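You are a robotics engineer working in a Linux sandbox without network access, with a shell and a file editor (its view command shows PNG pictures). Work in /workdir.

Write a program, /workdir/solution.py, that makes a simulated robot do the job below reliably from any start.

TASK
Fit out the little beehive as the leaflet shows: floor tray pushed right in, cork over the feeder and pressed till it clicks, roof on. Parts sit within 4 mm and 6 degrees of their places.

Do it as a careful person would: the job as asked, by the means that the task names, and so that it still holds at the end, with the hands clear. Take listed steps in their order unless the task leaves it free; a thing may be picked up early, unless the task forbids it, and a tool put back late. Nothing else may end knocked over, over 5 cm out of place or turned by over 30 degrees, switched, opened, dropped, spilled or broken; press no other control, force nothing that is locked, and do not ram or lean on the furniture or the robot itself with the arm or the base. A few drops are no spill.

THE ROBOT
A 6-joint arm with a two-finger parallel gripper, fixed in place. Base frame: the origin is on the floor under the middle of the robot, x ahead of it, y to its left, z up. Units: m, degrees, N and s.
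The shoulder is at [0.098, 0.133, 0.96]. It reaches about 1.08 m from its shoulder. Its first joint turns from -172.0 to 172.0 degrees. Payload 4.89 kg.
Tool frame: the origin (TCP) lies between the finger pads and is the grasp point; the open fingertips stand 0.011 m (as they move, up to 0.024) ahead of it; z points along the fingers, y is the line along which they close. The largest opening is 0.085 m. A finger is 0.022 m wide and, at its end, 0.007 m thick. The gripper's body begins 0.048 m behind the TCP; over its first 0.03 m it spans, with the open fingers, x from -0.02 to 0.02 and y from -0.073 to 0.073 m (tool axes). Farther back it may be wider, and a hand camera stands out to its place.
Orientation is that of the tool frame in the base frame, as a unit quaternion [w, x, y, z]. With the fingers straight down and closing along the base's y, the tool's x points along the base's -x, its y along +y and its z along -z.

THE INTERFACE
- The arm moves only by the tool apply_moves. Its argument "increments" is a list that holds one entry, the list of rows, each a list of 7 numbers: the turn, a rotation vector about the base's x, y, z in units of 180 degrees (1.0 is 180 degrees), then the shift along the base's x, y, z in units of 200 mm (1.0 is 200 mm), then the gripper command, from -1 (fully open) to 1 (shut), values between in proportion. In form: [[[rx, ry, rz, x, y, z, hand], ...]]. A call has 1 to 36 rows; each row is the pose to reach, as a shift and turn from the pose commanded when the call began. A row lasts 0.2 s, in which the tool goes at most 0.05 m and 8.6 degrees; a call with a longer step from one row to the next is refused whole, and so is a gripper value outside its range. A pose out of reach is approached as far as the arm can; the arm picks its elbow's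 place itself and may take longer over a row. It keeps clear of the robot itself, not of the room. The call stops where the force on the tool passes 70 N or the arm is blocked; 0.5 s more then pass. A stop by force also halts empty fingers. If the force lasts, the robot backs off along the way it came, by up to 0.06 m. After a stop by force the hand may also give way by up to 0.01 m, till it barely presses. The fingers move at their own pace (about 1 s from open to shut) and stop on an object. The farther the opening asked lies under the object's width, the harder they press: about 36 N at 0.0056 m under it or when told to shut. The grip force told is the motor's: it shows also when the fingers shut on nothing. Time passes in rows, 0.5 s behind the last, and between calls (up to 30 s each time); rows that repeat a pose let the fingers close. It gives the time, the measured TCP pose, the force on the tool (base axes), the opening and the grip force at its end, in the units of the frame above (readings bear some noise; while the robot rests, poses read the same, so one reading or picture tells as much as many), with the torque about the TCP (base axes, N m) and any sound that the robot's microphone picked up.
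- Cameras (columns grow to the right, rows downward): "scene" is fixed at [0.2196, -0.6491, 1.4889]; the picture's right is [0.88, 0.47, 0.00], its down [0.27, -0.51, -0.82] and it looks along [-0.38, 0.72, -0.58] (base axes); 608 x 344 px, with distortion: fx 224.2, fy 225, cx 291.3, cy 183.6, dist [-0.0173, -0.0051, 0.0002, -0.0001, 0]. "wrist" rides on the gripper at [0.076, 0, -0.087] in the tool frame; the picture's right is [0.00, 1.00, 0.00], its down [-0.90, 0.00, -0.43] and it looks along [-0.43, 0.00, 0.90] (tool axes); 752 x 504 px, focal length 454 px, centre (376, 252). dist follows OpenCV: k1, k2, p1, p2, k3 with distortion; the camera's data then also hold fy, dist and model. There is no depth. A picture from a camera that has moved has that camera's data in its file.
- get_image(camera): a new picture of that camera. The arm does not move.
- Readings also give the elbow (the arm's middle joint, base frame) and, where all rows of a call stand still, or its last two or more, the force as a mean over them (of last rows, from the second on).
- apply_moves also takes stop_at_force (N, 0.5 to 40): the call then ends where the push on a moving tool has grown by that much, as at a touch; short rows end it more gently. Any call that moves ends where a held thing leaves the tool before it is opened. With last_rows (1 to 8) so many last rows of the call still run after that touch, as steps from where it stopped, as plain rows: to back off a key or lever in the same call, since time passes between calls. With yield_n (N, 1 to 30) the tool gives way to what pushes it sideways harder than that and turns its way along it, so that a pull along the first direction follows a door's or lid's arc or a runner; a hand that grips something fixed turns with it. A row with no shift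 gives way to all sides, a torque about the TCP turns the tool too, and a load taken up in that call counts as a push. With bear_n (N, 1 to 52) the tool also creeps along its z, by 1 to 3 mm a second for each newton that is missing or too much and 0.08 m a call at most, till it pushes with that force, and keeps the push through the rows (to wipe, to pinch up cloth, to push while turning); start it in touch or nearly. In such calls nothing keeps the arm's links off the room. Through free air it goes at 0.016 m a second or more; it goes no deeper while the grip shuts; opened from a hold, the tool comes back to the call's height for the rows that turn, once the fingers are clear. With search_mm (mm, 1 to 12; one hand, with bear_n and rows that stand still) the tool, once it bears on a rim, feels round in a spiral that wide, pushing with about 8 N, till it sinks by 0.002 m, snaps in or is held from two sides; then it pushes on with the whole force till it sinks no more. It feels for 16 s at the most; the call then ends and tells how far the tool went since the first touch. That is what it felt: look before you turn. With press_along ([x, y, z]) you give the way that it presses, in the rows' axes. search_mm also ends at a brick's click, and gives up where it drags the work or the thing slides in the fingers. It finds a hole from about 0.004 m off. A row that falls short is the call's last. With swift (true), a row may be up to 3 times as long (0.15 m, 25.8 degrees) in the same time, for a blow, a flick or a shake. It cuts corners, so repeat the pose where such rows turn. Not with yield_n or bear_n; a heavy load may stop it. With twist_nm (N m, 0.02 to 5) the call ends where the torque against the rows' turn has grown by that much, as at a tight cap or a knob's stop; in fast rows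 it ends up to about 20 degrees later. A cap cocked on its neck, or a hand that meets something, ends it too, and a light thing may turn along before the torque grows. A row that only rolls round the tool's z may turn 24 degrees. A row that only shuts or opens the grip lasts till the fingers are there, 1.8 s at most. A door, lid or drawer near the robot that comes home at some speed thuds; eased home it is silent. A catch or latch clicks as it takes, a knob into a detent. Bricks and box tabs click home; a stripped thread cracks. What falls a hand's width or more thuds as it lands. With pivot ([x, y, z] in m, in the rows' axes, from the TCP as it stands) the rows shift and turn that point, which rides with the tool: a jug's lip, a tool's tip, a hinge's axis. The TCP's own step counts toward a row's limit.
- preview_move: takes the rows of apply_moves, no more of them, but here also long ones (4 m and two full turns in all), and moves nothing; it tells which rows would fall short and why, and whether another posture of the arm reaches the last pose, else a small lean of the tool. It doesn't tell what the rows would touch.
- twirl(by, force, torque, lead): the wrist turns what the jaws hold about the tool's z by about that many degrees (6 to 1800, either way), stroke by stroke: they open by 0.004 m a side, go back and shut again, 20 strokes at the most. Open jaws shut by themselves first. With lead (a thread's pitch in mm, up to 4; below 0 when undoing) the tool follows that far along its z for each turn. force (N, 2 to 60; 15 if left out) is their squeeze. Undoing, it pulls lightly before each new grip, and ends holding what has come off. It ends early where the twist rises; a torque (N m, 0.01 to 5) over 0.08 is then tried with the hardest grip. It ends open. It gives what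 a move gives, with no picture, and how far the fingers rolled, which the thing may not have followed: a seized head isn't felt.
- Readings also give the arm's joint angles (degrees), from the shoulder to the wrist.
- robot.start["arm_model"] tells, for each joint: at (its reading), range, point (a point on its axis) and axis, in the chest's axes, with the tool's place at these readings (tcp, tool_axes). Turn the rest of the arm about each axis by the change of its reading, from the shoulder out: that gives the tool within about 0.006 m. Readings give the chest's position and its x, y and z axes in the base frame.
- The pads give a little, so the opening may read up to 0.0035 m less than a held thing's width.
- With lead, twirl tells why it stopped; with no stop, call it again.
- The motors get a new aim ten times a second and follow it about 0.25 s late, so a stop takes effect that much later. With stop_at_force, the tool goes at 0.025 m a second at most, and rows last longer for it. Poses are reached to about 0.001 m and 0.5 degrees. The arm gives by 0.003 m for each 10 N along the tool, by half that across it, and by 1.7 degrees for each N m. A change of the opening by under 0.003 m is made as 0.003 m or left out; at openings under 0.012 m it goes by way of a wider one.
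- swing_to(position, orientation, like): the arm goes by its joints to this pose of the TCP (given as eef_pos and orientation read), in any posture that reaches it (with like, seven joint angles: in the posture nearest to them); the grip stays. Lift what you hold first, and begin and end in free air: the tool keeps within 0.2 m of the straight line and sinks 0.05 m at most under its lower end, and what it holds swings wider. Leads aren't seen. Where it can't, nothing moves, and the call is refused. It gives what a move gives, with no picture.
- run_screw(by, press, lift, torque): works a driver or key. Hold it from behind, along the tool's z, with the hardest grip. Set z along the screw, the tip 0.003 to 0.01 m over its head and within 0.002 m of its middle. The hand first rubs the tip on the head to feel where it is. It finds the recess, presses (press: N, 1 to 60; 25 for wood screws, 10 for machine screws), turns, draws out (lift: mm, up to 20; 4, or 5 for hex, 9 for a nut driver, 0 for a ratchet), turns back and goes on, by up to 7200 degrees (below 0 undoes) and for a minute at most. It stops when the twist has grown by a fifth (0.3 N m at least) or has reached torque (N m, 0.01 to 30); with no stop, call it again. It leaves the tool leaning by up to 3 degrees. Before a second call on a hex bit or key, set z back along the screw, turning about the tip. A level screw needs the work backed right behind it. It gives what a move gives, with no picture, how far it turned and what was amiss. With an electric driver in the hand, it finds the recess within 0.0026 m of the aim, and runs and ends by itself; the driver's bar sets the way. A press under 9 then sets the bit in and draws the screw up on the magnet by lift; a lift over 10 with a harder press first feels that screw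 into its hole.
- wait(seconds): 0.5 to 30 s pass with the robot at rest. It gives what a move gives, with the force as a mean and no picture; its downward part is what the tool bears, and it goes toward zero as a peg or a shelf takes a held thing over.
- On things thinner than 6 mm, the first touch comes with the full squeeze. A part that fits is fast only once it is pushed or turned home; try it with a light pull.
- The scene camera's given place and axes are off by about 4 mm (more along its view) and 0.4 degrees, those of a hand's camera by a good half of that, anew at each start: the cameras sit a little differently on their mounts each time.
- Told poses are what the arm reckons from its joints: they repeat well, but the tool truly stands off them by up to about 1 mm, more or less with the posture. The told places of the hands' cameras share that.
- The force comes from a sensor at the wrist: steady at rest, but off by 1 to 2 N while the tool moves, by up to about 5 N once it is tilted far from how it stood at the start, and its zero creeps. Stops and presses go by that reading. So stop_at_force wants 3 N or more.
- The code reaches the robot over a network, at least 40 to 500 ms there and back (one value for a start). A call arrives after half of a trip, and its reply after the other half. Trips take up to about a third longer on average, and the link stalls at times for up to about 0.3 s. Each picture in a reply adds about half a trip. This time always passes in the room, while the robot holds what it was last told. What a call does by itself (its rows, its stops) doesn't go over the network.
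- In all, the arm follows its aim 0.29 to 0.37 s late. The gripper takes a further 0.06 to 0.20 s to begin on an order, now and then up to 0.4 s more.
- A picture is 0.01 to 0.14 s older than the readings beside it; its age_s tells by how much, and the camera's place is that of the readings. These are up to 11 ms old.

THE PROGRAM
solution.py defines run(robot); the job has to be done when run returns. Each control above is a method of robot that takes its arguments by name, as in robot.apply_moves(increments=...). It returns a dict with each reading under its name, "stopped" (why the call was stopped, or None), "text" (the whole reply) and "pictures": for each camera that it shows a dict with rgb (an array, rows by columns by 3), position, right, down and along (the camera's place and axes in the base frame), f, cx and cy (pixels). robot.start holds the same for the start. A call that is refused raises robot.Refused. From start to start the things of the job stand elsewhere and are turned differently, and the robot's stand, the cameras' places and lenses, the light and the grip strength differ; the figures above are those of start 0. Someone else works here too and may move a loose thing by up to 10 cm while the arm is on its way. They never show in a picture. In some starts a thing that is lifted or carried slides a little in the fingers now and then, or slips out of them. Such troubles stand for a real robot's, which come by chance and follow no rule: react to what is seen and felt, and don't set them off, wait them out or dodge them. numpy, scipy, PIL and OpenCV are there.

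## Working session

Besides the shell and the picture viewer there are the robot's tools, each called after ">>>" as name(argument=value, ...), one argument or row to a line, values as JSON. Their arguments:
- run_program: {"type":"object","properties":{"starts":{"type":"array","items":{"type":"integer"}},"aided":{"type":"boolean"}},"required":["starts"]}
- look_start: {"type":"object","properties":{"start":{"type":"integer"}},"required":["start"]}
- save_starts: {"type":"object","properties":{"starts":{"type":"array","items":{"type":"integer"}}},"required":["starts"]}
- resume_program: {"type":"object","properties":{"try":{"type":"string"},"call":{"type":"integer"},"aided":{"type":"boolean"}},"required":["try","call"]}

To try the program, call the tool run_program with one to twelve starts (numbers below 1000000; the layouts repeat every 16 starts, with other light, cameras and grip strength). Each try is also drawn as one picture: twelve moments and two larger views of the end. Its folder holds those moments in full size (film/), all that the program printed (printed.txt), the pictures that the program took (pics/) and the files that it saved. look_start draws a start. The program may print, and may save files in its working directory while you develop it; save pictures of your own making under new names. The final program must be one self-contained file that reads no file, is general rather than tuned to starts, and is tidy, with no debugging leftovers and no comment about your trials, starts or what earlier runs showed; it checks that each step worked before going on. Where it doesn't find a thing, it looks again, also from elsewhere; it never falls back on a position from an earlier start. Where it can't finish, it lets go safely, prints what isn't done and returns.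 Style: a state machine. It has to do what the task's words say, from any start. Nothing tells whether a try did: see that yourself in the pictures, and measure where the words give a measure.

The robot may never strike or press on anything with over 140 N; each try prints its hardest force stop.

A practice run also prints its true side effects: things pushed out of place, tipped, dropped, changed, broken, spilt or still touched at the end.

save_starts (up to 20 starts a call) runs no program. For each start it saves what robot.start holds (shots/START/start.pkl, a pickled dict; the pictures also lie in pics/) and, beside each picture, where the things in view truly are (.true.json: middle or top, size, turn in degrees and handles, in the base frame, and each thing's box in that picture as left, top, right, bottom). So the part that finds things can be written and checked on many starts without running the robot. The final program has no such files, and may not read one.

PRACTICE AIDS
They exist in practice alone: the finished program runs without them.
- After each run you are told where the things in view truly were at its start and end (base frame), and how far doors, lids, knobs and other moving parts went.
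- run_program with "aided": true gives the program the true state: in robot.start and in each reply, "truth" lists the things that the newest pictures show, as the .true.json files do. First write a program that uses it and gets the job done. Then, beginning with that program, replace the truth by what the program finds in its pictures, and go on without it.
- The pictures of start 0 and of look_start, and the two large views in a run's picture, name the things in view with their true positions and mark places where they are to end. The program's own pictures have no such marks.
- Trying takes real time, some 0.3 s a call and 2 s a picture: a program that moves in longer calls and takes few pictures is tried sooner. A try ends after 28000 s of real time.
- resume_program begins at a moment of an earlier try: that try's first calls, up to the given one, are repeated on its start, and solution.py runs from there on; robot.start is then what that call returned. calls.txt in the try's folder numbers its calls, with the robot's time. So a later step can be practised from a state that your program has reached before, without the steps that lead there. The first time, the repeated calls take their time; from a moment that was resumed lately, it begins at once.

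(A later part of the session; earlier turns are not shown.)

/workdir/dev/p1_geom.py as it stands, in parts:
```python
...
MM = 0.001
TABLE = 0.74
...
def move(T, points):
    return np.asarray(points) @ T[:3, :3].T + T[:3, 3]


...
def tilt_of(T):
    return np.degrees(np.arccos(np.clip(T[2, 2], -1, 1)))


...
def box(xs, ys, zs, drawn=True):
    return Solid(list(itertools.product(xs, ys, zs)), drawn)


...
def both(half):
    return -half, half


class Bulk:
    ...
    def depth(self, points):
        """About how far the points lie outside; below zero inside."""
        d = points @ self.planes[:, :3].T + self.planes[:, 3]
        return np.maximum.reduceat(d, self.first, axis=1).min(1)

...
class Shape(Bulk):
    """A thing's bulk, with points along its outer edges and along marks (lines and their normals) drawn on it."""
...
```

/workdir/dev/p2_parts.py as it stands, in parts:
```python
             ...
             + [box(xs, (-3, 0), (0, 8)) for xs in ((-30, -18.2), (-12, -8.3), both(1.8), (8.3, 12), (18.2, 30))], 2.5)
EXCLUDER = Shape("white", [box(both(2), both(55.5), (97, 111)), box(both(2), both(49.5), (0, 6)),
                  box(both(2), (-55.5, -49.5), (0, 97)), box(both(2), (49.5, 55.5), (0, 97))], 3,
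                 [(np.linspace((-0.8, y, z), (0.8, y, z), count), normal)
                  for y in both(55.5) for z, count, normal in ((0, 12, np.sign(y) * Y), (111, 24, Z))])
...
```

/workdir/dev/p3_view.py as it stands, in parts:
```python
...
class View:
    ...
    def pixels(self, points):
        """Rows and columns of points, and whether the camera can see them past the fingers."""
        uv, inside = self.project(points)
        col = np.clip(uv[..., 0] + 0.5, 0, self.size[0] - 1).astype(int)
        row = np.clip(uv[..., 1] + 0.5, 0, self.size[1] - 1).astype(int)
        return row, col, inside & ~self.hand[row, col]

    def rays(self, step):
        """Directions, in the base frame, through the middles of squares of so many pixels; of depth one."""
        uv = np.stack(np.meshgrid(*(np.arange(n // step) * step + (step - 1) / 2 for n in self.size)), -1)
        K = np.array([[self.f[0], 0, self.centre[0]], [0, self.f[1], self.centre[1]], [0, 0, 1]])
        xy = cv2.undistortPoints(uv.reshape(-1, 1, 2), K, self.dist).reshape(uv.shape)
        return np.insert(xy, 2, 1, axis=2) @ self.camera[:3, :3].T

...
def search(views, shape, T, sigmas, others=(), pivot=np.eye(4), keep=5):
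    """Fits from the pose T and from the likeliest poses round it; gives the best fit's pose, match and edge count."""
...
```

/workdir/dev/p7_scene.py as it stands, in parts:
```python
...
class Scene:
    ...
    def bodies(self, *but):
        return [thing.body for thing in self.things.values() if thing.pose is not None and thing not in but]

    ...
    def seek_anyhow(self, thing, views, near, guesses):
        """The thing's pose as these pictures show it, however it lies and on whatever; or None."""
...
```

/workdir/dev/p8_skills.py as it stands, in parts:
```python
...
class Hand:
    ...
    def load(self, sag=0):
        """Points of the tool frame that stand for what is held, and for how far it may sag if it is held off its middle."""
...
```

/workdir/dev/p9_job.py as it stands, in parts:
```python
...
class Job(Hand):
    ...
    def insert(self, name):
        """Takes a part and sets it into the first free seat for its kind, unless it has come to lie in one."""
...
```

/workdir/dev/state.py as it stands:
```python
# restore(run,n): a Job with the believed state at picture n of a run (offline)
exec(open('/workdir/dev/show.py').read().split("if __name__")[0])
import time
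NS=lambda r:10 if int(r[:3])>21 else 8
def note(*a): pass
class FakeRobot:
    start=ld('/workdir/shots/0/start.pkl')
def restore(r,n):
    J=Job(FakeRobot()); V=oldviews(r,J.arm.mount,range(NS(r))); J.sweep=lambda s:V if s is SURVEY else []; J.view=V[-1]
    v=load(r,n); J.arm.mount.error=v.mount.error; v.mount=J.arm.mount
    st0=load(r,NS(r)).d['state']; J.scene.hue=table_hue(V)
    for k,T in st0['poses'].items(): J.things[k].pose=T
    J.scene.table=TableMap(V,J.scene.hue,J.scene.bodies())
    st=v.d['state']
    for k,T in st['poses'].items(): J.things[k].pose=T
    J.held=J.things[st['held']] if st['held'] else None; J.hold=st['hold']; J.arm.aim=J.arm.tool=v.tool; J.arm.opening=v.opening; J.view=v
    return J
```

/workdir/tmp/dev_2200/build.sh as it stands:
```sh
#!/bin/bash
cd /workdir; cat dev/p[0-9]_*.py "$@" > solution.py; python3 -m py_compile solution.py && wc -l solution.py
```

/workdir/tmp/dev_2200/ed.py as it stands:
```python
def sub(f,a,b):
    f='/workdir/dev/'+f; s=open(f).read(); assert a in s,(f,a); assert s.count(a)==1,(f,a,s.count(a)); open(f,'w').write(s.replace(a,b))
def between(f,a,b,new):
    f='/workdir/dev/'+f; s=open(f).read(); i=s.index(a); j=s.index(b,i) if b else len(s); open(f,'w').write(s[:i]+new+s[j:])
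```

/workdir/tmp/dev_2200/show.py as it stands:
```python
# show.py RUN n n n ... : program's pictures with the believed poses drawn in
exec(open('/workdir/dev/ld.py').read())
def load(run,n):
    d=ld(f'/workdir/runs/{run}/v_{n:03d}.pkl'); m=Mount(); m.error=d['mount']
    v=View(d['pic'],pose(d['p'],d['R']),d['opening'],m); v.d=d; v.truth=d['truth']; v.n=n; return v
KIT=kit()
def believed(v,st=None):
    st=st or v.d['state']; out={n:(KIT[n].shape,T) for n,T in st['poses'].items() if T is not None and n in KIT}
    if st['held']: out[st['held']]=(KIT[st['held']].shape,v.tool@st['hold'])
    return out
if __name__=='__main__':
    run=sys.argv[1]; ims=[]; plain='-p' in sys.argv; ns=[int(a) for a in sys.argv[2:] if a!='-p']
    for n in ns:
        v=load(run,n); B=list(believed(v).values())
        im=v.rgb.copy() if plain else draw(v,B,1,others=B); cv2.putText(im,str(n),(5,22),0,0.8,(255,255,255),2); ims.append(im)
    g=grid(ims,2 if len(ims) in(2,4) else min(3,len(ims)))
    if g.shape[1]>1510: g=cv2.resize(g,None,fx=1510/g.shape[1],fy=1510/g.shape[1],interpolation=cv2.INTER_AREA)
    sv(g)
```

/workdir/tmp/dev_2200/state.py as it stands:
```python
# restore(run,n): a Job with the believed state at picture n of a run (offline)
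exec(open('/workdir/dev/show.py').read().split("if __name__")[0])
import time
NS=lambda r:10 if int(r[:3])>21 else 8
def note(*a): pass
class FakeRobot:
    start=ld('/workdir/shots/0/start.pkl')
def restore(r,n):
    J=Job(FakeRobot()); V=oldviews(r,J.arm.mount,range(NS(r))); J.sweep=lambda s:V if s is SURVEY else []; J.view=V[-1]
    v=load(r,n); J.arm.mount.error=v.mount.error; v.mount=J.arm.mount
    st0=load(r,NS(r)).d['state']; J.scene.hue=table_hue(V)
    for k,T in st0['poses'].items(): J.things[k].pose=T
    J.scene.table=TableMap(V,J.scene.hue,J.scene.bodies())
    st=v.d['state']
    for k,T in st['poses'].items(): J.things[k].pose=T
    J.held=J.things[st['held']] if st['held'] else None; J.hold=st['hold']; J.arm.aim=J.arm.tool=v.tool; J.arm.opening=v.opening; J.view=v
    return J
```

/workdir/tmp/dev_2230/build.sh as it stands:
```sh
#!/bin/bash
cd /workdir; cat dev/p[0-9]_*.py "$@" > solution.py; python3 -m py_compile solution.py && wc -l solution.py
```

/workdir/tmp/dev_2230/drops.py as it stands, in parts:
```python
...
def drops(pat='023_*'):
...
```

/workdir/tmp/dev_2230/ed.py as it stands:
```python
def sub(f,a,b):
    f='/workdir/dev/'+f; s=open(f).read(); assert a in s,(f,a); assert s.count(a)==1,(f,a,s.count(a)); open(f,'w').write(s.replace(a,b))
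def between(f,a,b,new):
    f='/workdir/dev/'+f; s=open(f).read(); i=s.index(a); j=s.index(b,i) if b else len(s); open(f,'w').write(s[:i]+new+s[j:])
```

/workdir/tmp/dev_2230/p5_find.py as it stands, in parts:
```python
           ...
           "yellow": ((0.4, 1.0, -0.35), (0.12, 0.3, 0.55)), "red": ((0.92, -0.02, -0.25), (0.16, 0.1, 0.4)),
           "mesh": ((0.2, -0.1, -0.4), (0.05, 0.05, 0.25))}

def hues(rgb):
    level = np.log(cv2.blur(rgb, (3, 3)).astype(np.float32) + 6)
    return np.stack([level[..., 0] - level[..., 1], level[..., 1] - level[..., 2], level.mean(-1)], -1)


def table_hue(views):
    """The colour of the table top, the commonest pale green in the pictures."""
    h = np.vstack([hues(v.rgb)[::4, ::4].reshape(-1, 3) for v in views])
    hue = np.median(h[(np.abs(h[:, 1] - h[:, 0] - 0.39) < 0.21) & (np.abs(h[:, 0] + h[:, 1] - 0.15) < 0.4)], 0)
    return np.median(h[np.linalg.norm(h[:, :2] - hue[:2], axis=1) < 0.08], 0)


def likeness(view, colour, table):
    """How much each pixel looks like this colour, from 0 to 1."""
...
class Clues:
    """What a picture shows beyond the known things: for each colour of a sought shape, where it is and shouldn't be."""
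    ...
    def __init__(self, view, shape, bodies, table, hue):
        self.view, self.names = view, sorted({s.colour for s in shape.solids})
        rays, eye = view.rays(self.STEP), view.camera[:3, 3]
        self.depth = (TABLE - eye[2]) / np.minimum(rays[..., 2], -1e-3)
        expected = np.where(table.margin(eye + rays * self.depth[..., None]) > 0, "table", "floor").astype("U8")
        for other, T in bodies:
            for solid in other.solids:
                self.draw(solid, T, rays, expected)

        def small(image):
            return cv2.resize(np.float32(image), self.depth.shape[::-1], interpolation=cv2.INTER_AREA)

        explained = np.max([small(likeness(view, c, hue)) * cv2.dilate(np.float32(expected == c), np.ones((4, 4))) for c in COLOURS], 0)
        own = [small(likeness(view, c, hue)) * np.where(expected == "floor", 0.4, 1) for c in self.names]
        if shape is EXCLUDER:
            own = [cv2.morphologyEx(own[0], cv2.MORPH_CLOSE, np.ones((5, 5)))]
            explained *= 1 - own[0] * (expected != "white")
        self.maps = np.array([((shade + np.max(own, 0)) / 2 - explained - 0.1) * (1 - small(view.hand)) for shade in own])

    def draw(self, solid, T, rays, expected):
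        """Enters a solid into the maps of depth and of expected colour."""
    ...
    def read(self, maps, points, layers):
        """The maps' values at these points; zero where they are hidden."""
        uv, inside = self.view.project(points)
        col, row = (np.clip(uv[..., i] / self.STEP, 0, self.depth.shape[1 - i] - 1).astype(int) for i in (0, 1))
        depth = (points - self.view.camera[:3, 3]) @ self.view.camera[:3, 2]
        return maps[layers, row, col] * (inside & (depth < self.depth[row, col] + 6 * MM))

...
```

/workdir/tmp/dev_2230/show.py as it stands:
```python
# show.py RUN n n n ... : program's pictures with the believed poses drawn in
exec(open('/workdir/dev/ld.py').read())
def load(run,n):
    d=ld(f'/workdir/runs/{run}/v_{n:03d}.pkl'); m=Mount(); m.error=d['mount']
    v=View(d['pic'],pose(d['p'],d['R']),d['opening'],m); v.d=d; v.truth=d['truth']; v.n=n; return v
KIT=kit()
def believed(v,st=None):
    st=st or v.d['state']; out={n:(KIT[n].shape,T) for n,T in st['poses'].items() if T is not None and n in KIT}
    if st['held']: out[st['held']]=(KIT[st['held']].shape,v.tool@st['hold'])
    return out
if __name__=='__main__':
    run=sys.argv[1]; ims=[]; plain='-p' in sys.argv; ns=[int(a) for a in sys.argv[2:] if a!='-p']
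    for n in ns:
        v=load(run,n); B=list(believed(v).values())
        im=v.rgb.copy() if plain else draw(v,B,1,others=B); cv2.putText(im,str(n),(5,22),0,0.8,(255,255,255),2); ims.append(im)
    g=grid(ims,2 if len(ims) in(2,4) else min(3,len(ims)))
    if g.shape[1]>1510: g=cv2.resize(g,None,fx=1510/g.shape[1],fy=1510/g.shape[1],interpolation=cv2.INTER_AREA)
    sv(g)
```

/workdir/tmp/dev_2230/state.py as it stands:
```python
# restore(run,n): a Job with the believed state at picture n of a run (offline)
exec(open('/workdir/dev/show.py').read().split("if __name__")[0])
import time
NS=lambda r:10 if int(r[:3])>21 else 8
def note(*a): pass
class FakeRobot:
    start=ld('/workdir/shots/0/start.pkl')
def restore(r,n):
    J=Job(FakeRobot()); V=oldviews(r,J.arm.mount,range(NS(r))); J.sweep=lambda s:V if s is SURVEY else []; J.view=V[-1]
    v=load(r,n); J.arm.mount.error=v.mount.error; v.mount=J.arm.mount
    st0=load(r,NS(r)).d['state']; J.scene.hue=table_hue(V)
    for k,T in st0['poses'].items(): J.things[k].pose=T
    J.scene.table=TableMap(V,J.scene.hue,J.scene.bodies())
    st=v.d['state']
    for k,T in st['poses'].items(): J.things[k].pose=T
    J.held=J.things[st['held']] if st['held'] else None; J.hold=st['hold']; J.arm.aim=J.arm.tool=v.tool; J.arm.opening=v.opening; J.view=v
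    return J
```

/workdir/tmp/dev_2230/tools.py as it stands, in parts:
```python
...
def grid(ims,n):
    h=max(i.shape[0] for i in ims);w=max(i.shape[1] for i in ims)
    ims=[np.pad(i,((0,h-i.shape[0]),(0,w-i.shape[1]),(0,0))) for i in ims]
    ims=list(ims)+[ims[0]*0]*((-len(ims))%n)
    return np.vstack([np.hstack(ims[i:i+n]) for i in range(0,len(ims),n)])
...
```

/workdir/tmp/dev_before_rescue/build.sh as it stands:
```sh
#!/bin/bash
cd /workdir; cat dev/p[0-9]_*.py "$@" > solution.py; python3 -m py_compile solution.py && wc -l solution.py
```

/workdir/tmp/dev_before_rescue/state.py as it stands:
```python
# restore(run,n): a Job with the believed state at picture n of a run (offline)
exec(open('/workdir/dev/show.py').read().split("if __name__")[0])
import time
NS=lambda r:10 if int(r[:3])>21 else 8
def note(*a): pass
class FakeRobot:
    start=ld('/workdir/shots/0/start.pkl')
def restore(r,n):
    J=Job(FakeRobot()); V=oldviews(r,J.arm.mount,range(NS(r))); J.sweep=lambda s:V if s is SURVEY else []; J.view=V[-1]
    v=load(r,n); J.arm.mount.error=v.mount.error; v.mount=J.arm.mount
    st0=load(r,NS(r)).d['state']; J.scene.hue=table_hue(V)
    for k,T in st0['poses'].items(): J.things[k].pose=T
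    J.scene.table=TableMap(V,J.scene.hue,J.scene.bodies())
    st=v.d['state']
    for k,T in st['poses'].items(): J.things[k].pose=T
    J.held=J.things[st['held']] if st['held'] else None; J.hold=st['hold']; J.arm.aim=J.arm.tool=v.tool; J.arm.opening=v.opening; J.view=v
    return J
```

View /workdir/tmp/o.png

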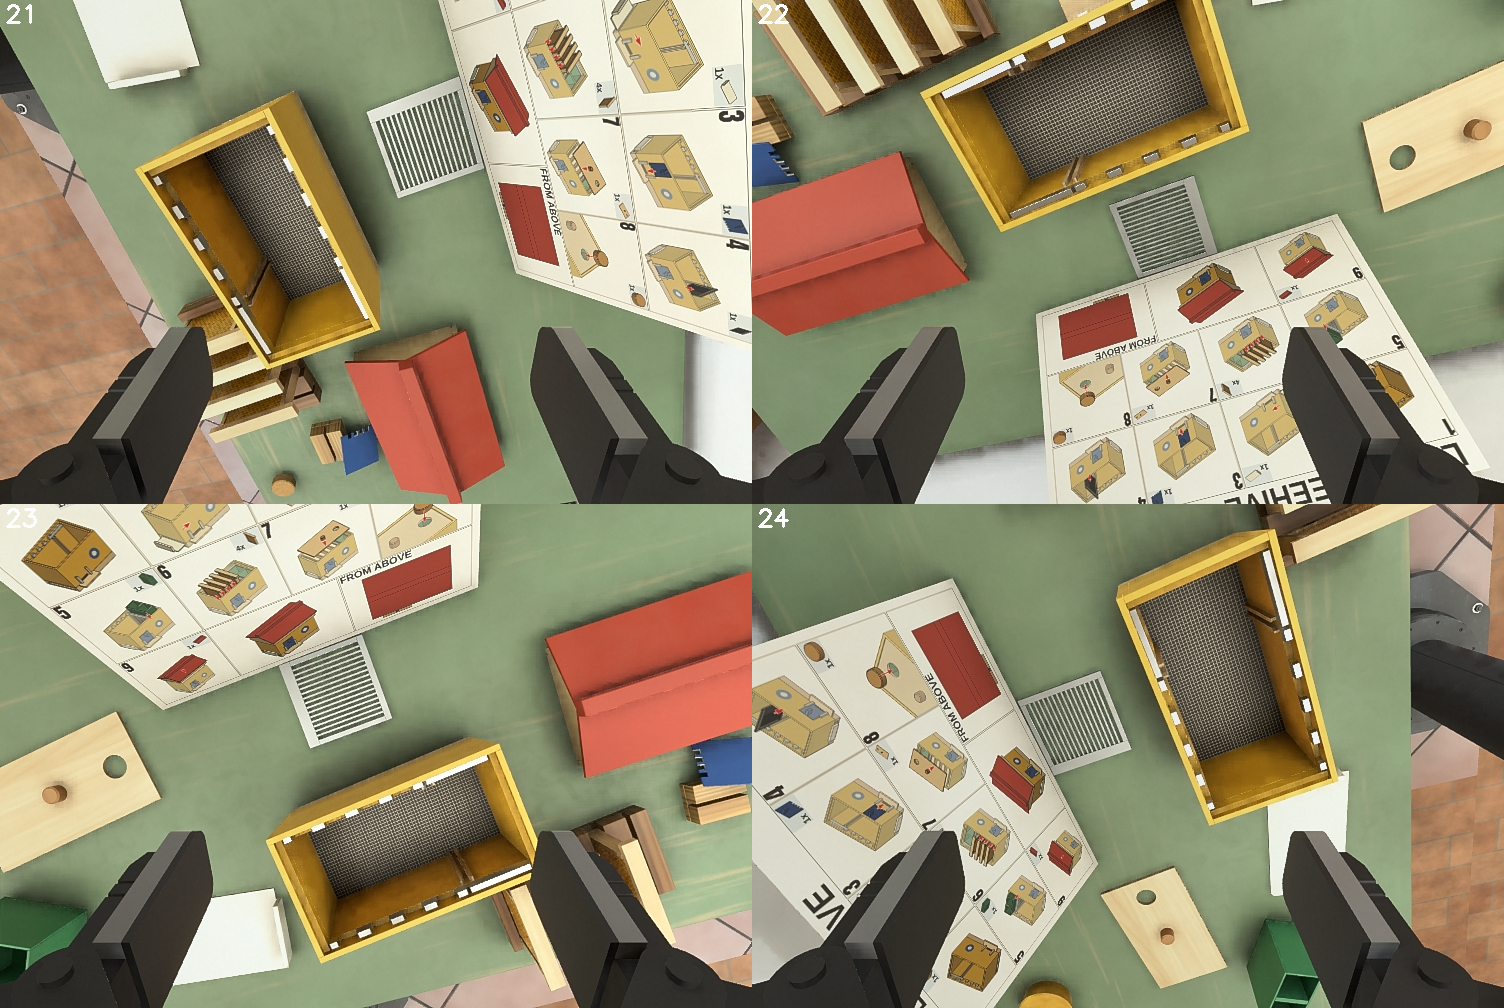

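```bash
cd /workdir && python - <<'E'
import sys; sys.path.insert(0,'dev')
from ed import *
sub('p5_find.py','''        own = [small(likeness(view, c, hue)) * np.where(expected == "floor", 0.4, 1) for c in self.names]
''','''        drops = np.minimum(eye[2] - TABLE - np.arange(0, 0.3, 0.02)[:, None, None], 9) / np.maximum(-rays[..., 2], 1e-3)
        strange = ((table.depth(eye + rays * drops[..., None]) < 0.005) & (drops <= self.depth + MM) & (drops > 0)).any(0)
        trust = np.where(strange, 0.15, np.where(expected == "floor", 0.4, 1))
        own = [small(likeness(view, c, hue)) * trust for c in self.names]
''')
sub('p5_find.py','np.minimum(eye[2] - TABLE - np.arange(0, 0.3, 0.02)[:, None, None], 9)','(eye[2] - TABLE - np.arange(0, 0.3, 0.02)[:, None, None])')
E
cat > tmp/e2.py <<'E'
import sys,re; A=sys.argv[1:]; sys.argv=['x']
exec(open('/workdir/dev/state.py').read())
from multiprocessing import Pool
cv2.setNumThreads(1)
def one(r):
    n=int(re.search(r'DROP excluder (\d+)',open(f'/workdir/runs/{r}/log.txt').read()).group(1))
    J=restore(r,n); V=[load(r,i) for i in range(n,n+4)]; ex=J.things['excluder']; ex.holder=None
    out=[]; globals()['note']=lambda *a:out.append(a)
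    t0=time.time(); T=J.scene.seek_anyhow(ex,V,ex.middle,[])
    tr=[t for v in V for t in v.truth if 'excl' in t['name']]
    C=Clues(V[0],EXCLUDER,J.scene.bodies(ex),J.scene.table,J.scene.hue)
    im=np.uint8(np.clip(C.maps[0]*127+128,0,255)); im=np.vstack([np.dstack([im]*3),cv2.resize(draw(V[0],[(EXCLUDER,T)] if T is not None else [],1),im.shape[::-1])])
    print(r,None if T is None else (move(T,EXCLUDER.middle).round(3),round(tilt_of(T))),tr and (np.round(tr[0]['centre'],3),tr[0].get('tilt')),[np.round([a[2],*a[4:]],2) for a in out],'%.0fs'%(time.time()-t0))
    return im
sv(grid(Pool(2).map(one,[f'035_start{i}' for i in range(8)],1),4))
E
python tmp/e2.py
```

```text
035_start1 None (array([0.678, 0.273, 0.903]), 42) [array([   0.29,    0.29, 1004.  ,    0.03,    0.  ])] 18s
035_start0 None (array([0.657, 0.332, 0.768]), 90) [array([  0.32,   0.34, 703.  ,  -0.  ,  -0.01])] 23smultiprocessing.pool.RemoteTraceback: 
"""
Traceback (most recent call last):
  File "/workdir/tmp/e2.py", line 13, in one
    print(r,None if T is None else (move(T,EXCLUDER.middle).round(3),round(tilt_of(T))),tr and (np.round(tr[0]['centre'],3),tr[0].get('tilt')),[np.round([a[2],*a[4:]],2) for a in out],'%.0fs'%(time.time()-t0))
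                                                                                                                                                ~~~~~~~~^^^^^^^^^^^^^^^^^
ValueError: setting an array element with a sequence. The requested array has an inhomogeneous shape after 1 dimensions. The detected shape was (4,) + inhomogeneous part.
"""

The above exception was the direct cause of the following exception:

Traceback (most recent call last):
  File "/workdir/tmp/e2.py", line 15, in <module>
    sv(grid(Pool(2).map(one,[f'035_start{i}' for i in range(8)],1),4))
            ~~~~~~~~~~~^^^^^^^^^^^^^^^^^^^^^^^^^^^^^^^^^^^^^^^^^^^
ValueError: setting an array element with a sequence. The requested array has an inhomogeneous shape after 1 dimensions. The detected shape was (4,) + inhomogeneous part.
```

View /workdir/tmp/o.png

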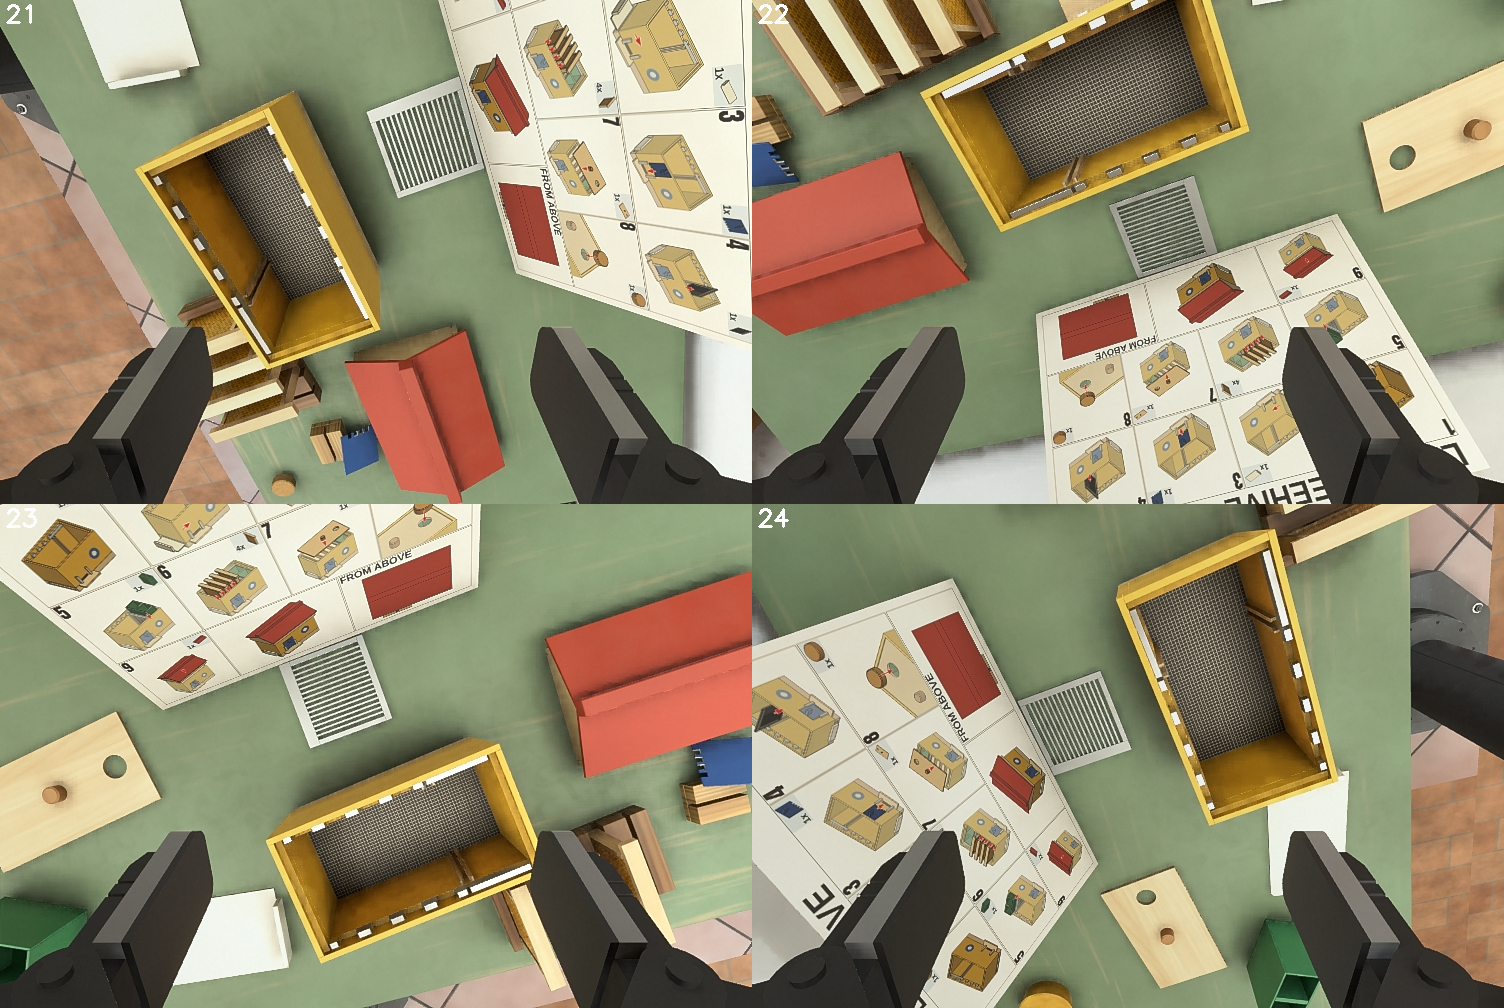

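```bash
cd /workdir && sed -i 's/\[np.round(\[a\[2\],\*a\[4:\]\],2) for a in out\]/[np.round([x for x in a[1:] if np.isscalar(x)],2) for a in out]/' tmp/e2.py && cat >> tmp/e2.py <<'E'
E
cat > tmp/e3.py <<'E'
import sys,re; sys.argv=['x']
exec(open('/workdir/dev/state.py').read())
for r in [f'035_start{i}' for i in range(8)]+['033_start96']:
    m=re.search(r'DROP excluder (\d+)',open(f'/workdir/runs/{r}/log.txt').read()); n=int(m.group(1)) if m else 47
    V=[load(r,i) for i in range(n,n+4)]; hue=table_hue([load(r,i) for i in range(10)]); out=[]
    for v in V:
        for t in v.truth:
            if 'excl' in t['name']:
                h=hues(v.rgb)-np.float32(hue); row,col,seen=v.pixels(np.array([t['centre']]))
                if seen[0]:
                    p=h[max(row[0]-12,0):row[0]+12,max(col[0]-12,0):col[0]+12].reshape(-1,3); k=p[:,2]>np.percentile(p[:,2],60)
                    out.append(np.r_[p.mean(0),p[k].mean(0)].round(2))
    print(r,*out[:3])
E
python tmp/e3.py
```

```text
035_start0 [ 0.15 -0.17 -0.22  0.14 -0.19  0.15] [ 0.16 -0.14 -0.51  0.16 -0.16 -0.22] [ 0.14 -0.17 -0.24  0.13 -0.19  0.17]
035_start1 [ 0.22 -0.07 -0.53  0.2  -0.1  -0.44] [ 0.23 -0.01 -0.46  0.2  -0.07 -0.36] [ 0.24  0.   -0.47  0.22 -0.03 -0.4 ]
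035_start2 [ 0.09 -0.14 -0.28  0.1  -0.19  0.01] [ 0.13  0.02 -0.19  0.16  0.12  0.08] [ 0.09 -0.16  0.    0.09 -0.21  0.33]
035_start3 [ 0.09 -0.15 -0.08  0.14 -0.22  0.32] [ 0.06 -0.1  -0.23  0.1  -0.16  0.07] [ 0.1  -0.15 -0.01  0.15 -0.22  0.34]
035_start4 [ 0.09 -0.18  0.03  0.1  -0.23  0.43] [ 0.09 -0.17 -0.03  0.1  -0.22  0.33] [ 0.09 -0.14 -0.13  0.1  -0.2   0.27]
035_start5 [ 0.09 -0.14 -0.25  0.11 -0.18  0.07] [ 0.08 -0.09 -0.24  0.11 -0.15  0.01] [ 0.08 -0.13 -0.16  0.1  -0.18  0.18]
035_start6 [ 0.07 -0.14 -0.    0.09 -0.18  0.27] [ 0.07 -0.12 -0.19  0.09 -0.15 -0.04] [ 0.07 -0.13  0.02  0.09 -0.17  0.25]
035_start7 [ 0.11 -0.17  0.2   0.11 -0.2   0.44] [ 0.1  -0.15  0.06  0.11 -0.19  0.33] [ 0.1  -0.17  0.13  0.1  -0.21  0.42]
033_start96 [ 0.09 -0.2   0.11  0.1  -0.22  0.43] [ 0.09 -0.18  0.06  0.11 -0.21  0.42] [ 0.09 -0.17 -0.01  0.1  -0.21  0.35]
```

```bash
cd /workdir && python tmp/h2.py exclu 2>&1 | tail -12 | cut -c1-200; python - <<'E'
import sys; sys.path.insert(0,'dev')
from ed import *
sub('p5_find.py','''           "mesh": ((0.2, -0.1, -0.4), (0.05, 0.05, 0.25))}''','''           "mesh": ((0.2, -0.1, -0.4), (0.05, 0.05, 0.25)), "steel": ((0.11, -0.17, 0.05), (0.05, 0.055, 0.3))}''')
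sub('p2_parts.py','''EXCLUDER = Shape("white", [box(both(2), both(55.5), (97, 111)), box(both(2), both(49.5), (0, 6)),
                  box(both(2), (-55.5, -49.5), (0, 97)), box(both(2), (49.5, 55.5), (0, 97))], 3,''','''EXCLUDER = Shape("steel", [box(both(2), both(55.5), (97, 111)), box(both(2), both(49.5), (0, 6)),
                  box(both(2), (-55.5, -49.5), (0, 97)), box(both(2), (49.5, 55.5), (0, 97)),
                  box(both(0.3), both(49.5), (6, 97), drawn=False)], 3,''')
sub('p5_find.py','''            explained *= 1 - own[0] * (expected != "white")''','''            explained *= 1 - own[0] * (expected == "table")''')
E
python tmp/h2.py exclu 2>&1 | tail -12 | cut -c1-200; python tmp/e2.py
```

```text
exclu 72 med [-0.9  0.1  0.5  0.3] sd [0.5 0.6 0.6 0.3] bad 2 down: 7/29 any: 10/29
     020_start3 36 [-1.   0.8  2.9  0.3]
     029_start8 43 [-3.  -0.   1.4  0.6]
    down 020_start4 42 [ 1.3  0.2 11.5 -0. ]
    down 021_start12 35 [ 3.4 -0.7  2.   2.1]
    down 021_start18 35 [ 3.3 -0.8  2.   2.1]
    down 021_start20 34 [ 1.2 -0.4  6.4  0.5]
    down 022_start14 39 [2.1 0.1 6.9 0.2]
    down 030_start0 50 [3.9 0.8 5.6 0.2]
    down 030_start9 46 [14.7 -0.4  7.7  0.1]
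30 s
exclu 72 med [-0.9  0.   0.5  0.3] sd [0.5 0.6 0.6 0.3] bad 2 down: 7/29 any: 10/29
     020_start3 36 [-1.   0.8  2.9  0.3]
     029_start8 43 [-3.  -0.   1.4  0.6]
    down 020_start4 42 [ 1.3  0.2 11.5 -0. ]
    down 021_start12 35 [ 3.4 -0.7  2.   2.1]
    down 021_start18 35 [ 3.3 -0.8  2.   2.1]
    down 021_start20 34 [ 1.2 -0.4  6.4  0.5]
    down 022_start14 39 [2.1 0.1 6.9 0.2]
    down 030_start0 50 [3.9 0.8 5.6 0.2]
    down 030_start9 46 [14.7 -0.4  7.7  0.1]
30 s
035_start1 None (array([0.678, 0.273, 0.903]), 42) [array([  0.41,   0.42, 371.  ,   0.06,  -0.01])] 19s
035_start2 (array([0.64 , 0.387, 0.742]), 90) (array([0.639, 0.388, 0.742]), 90) [array([  1.49,   0.84, 567.  ,   1.43,  -0.  ]), array([  1.49,   0.84, 567.  ,   1.43,  -0.  ])] 19s
035_start4 (array([0.425, 0.105, 0.745]), 92) (array([0.425, 0.104, 0.744]), 90) [array([  1.3 ,   0.63, 860.  ,   1.4 ,  -0.  ]), array([  1.3 ,   0.63, 860.  ,   1.4 ,  -0.  ])] 17s
035_start6 (array([0.764, 0.335, 0.744]), 93) (array([0.764, 0.334, 0.742]), 90) [array([  1.31,   0.6 , 826.  ,   1.46,  -0.  ]), array([  1.31,   0.6 , 826.  ,   1.46,  -0.  ])] 18s
035_start0 None (array([0.657, 0.332, 0.768]), 90) [array([  0.48,   0.43, 478.  ,   0.15,  -0.  ])] 24s
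035_start3 (array([0.8  , 0.235, 0.742]), 90) (array([0.799, 0.235, 0.742]), 90) [array([  1.43,   0.69, 758.  ,   1.55,  -0.  ]), array([  1.43,   0.69, 758.  ,   1.55,  -0.  ])] 17s
035_start5 (array([0.89 , 0.274, 0.743]), 88) (array([0.889, 0.274, 0.742]), 90) [array([  1.45,   0.7 , 703.  ,   1.58,  -0.  ]), array([  1.38,   0.66, 829.  ,   1.51,  -0.  ])] 16s
035_start7 (array([0.454, 0.261, 0.745]), 88) (array([0.453, 0.261, 0.742]), 90) [array([  0.97,   0.47, 554.  ,   1.07,  -0.  ]), array([  0.97,   0.47, 594.  ,   1.06,  -0.  ])] 17s
```

View /workdir/tmp/o.png

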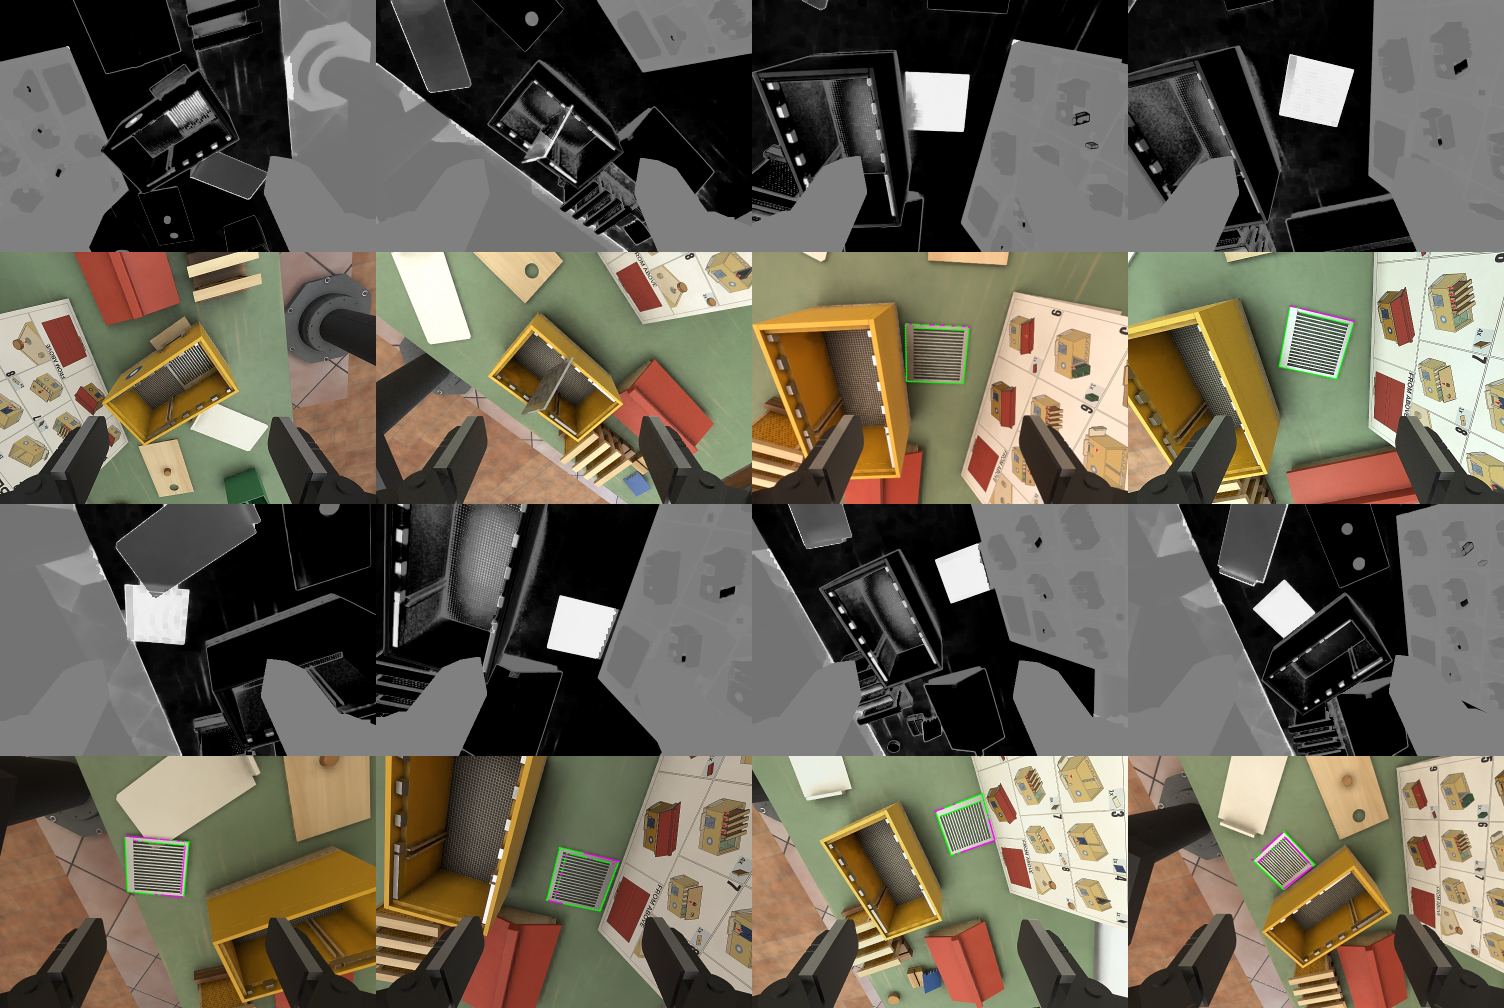

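```bash
cd /workdir && dev/build.sh dev/dbg.py
```

```text
2398 solution.py
```

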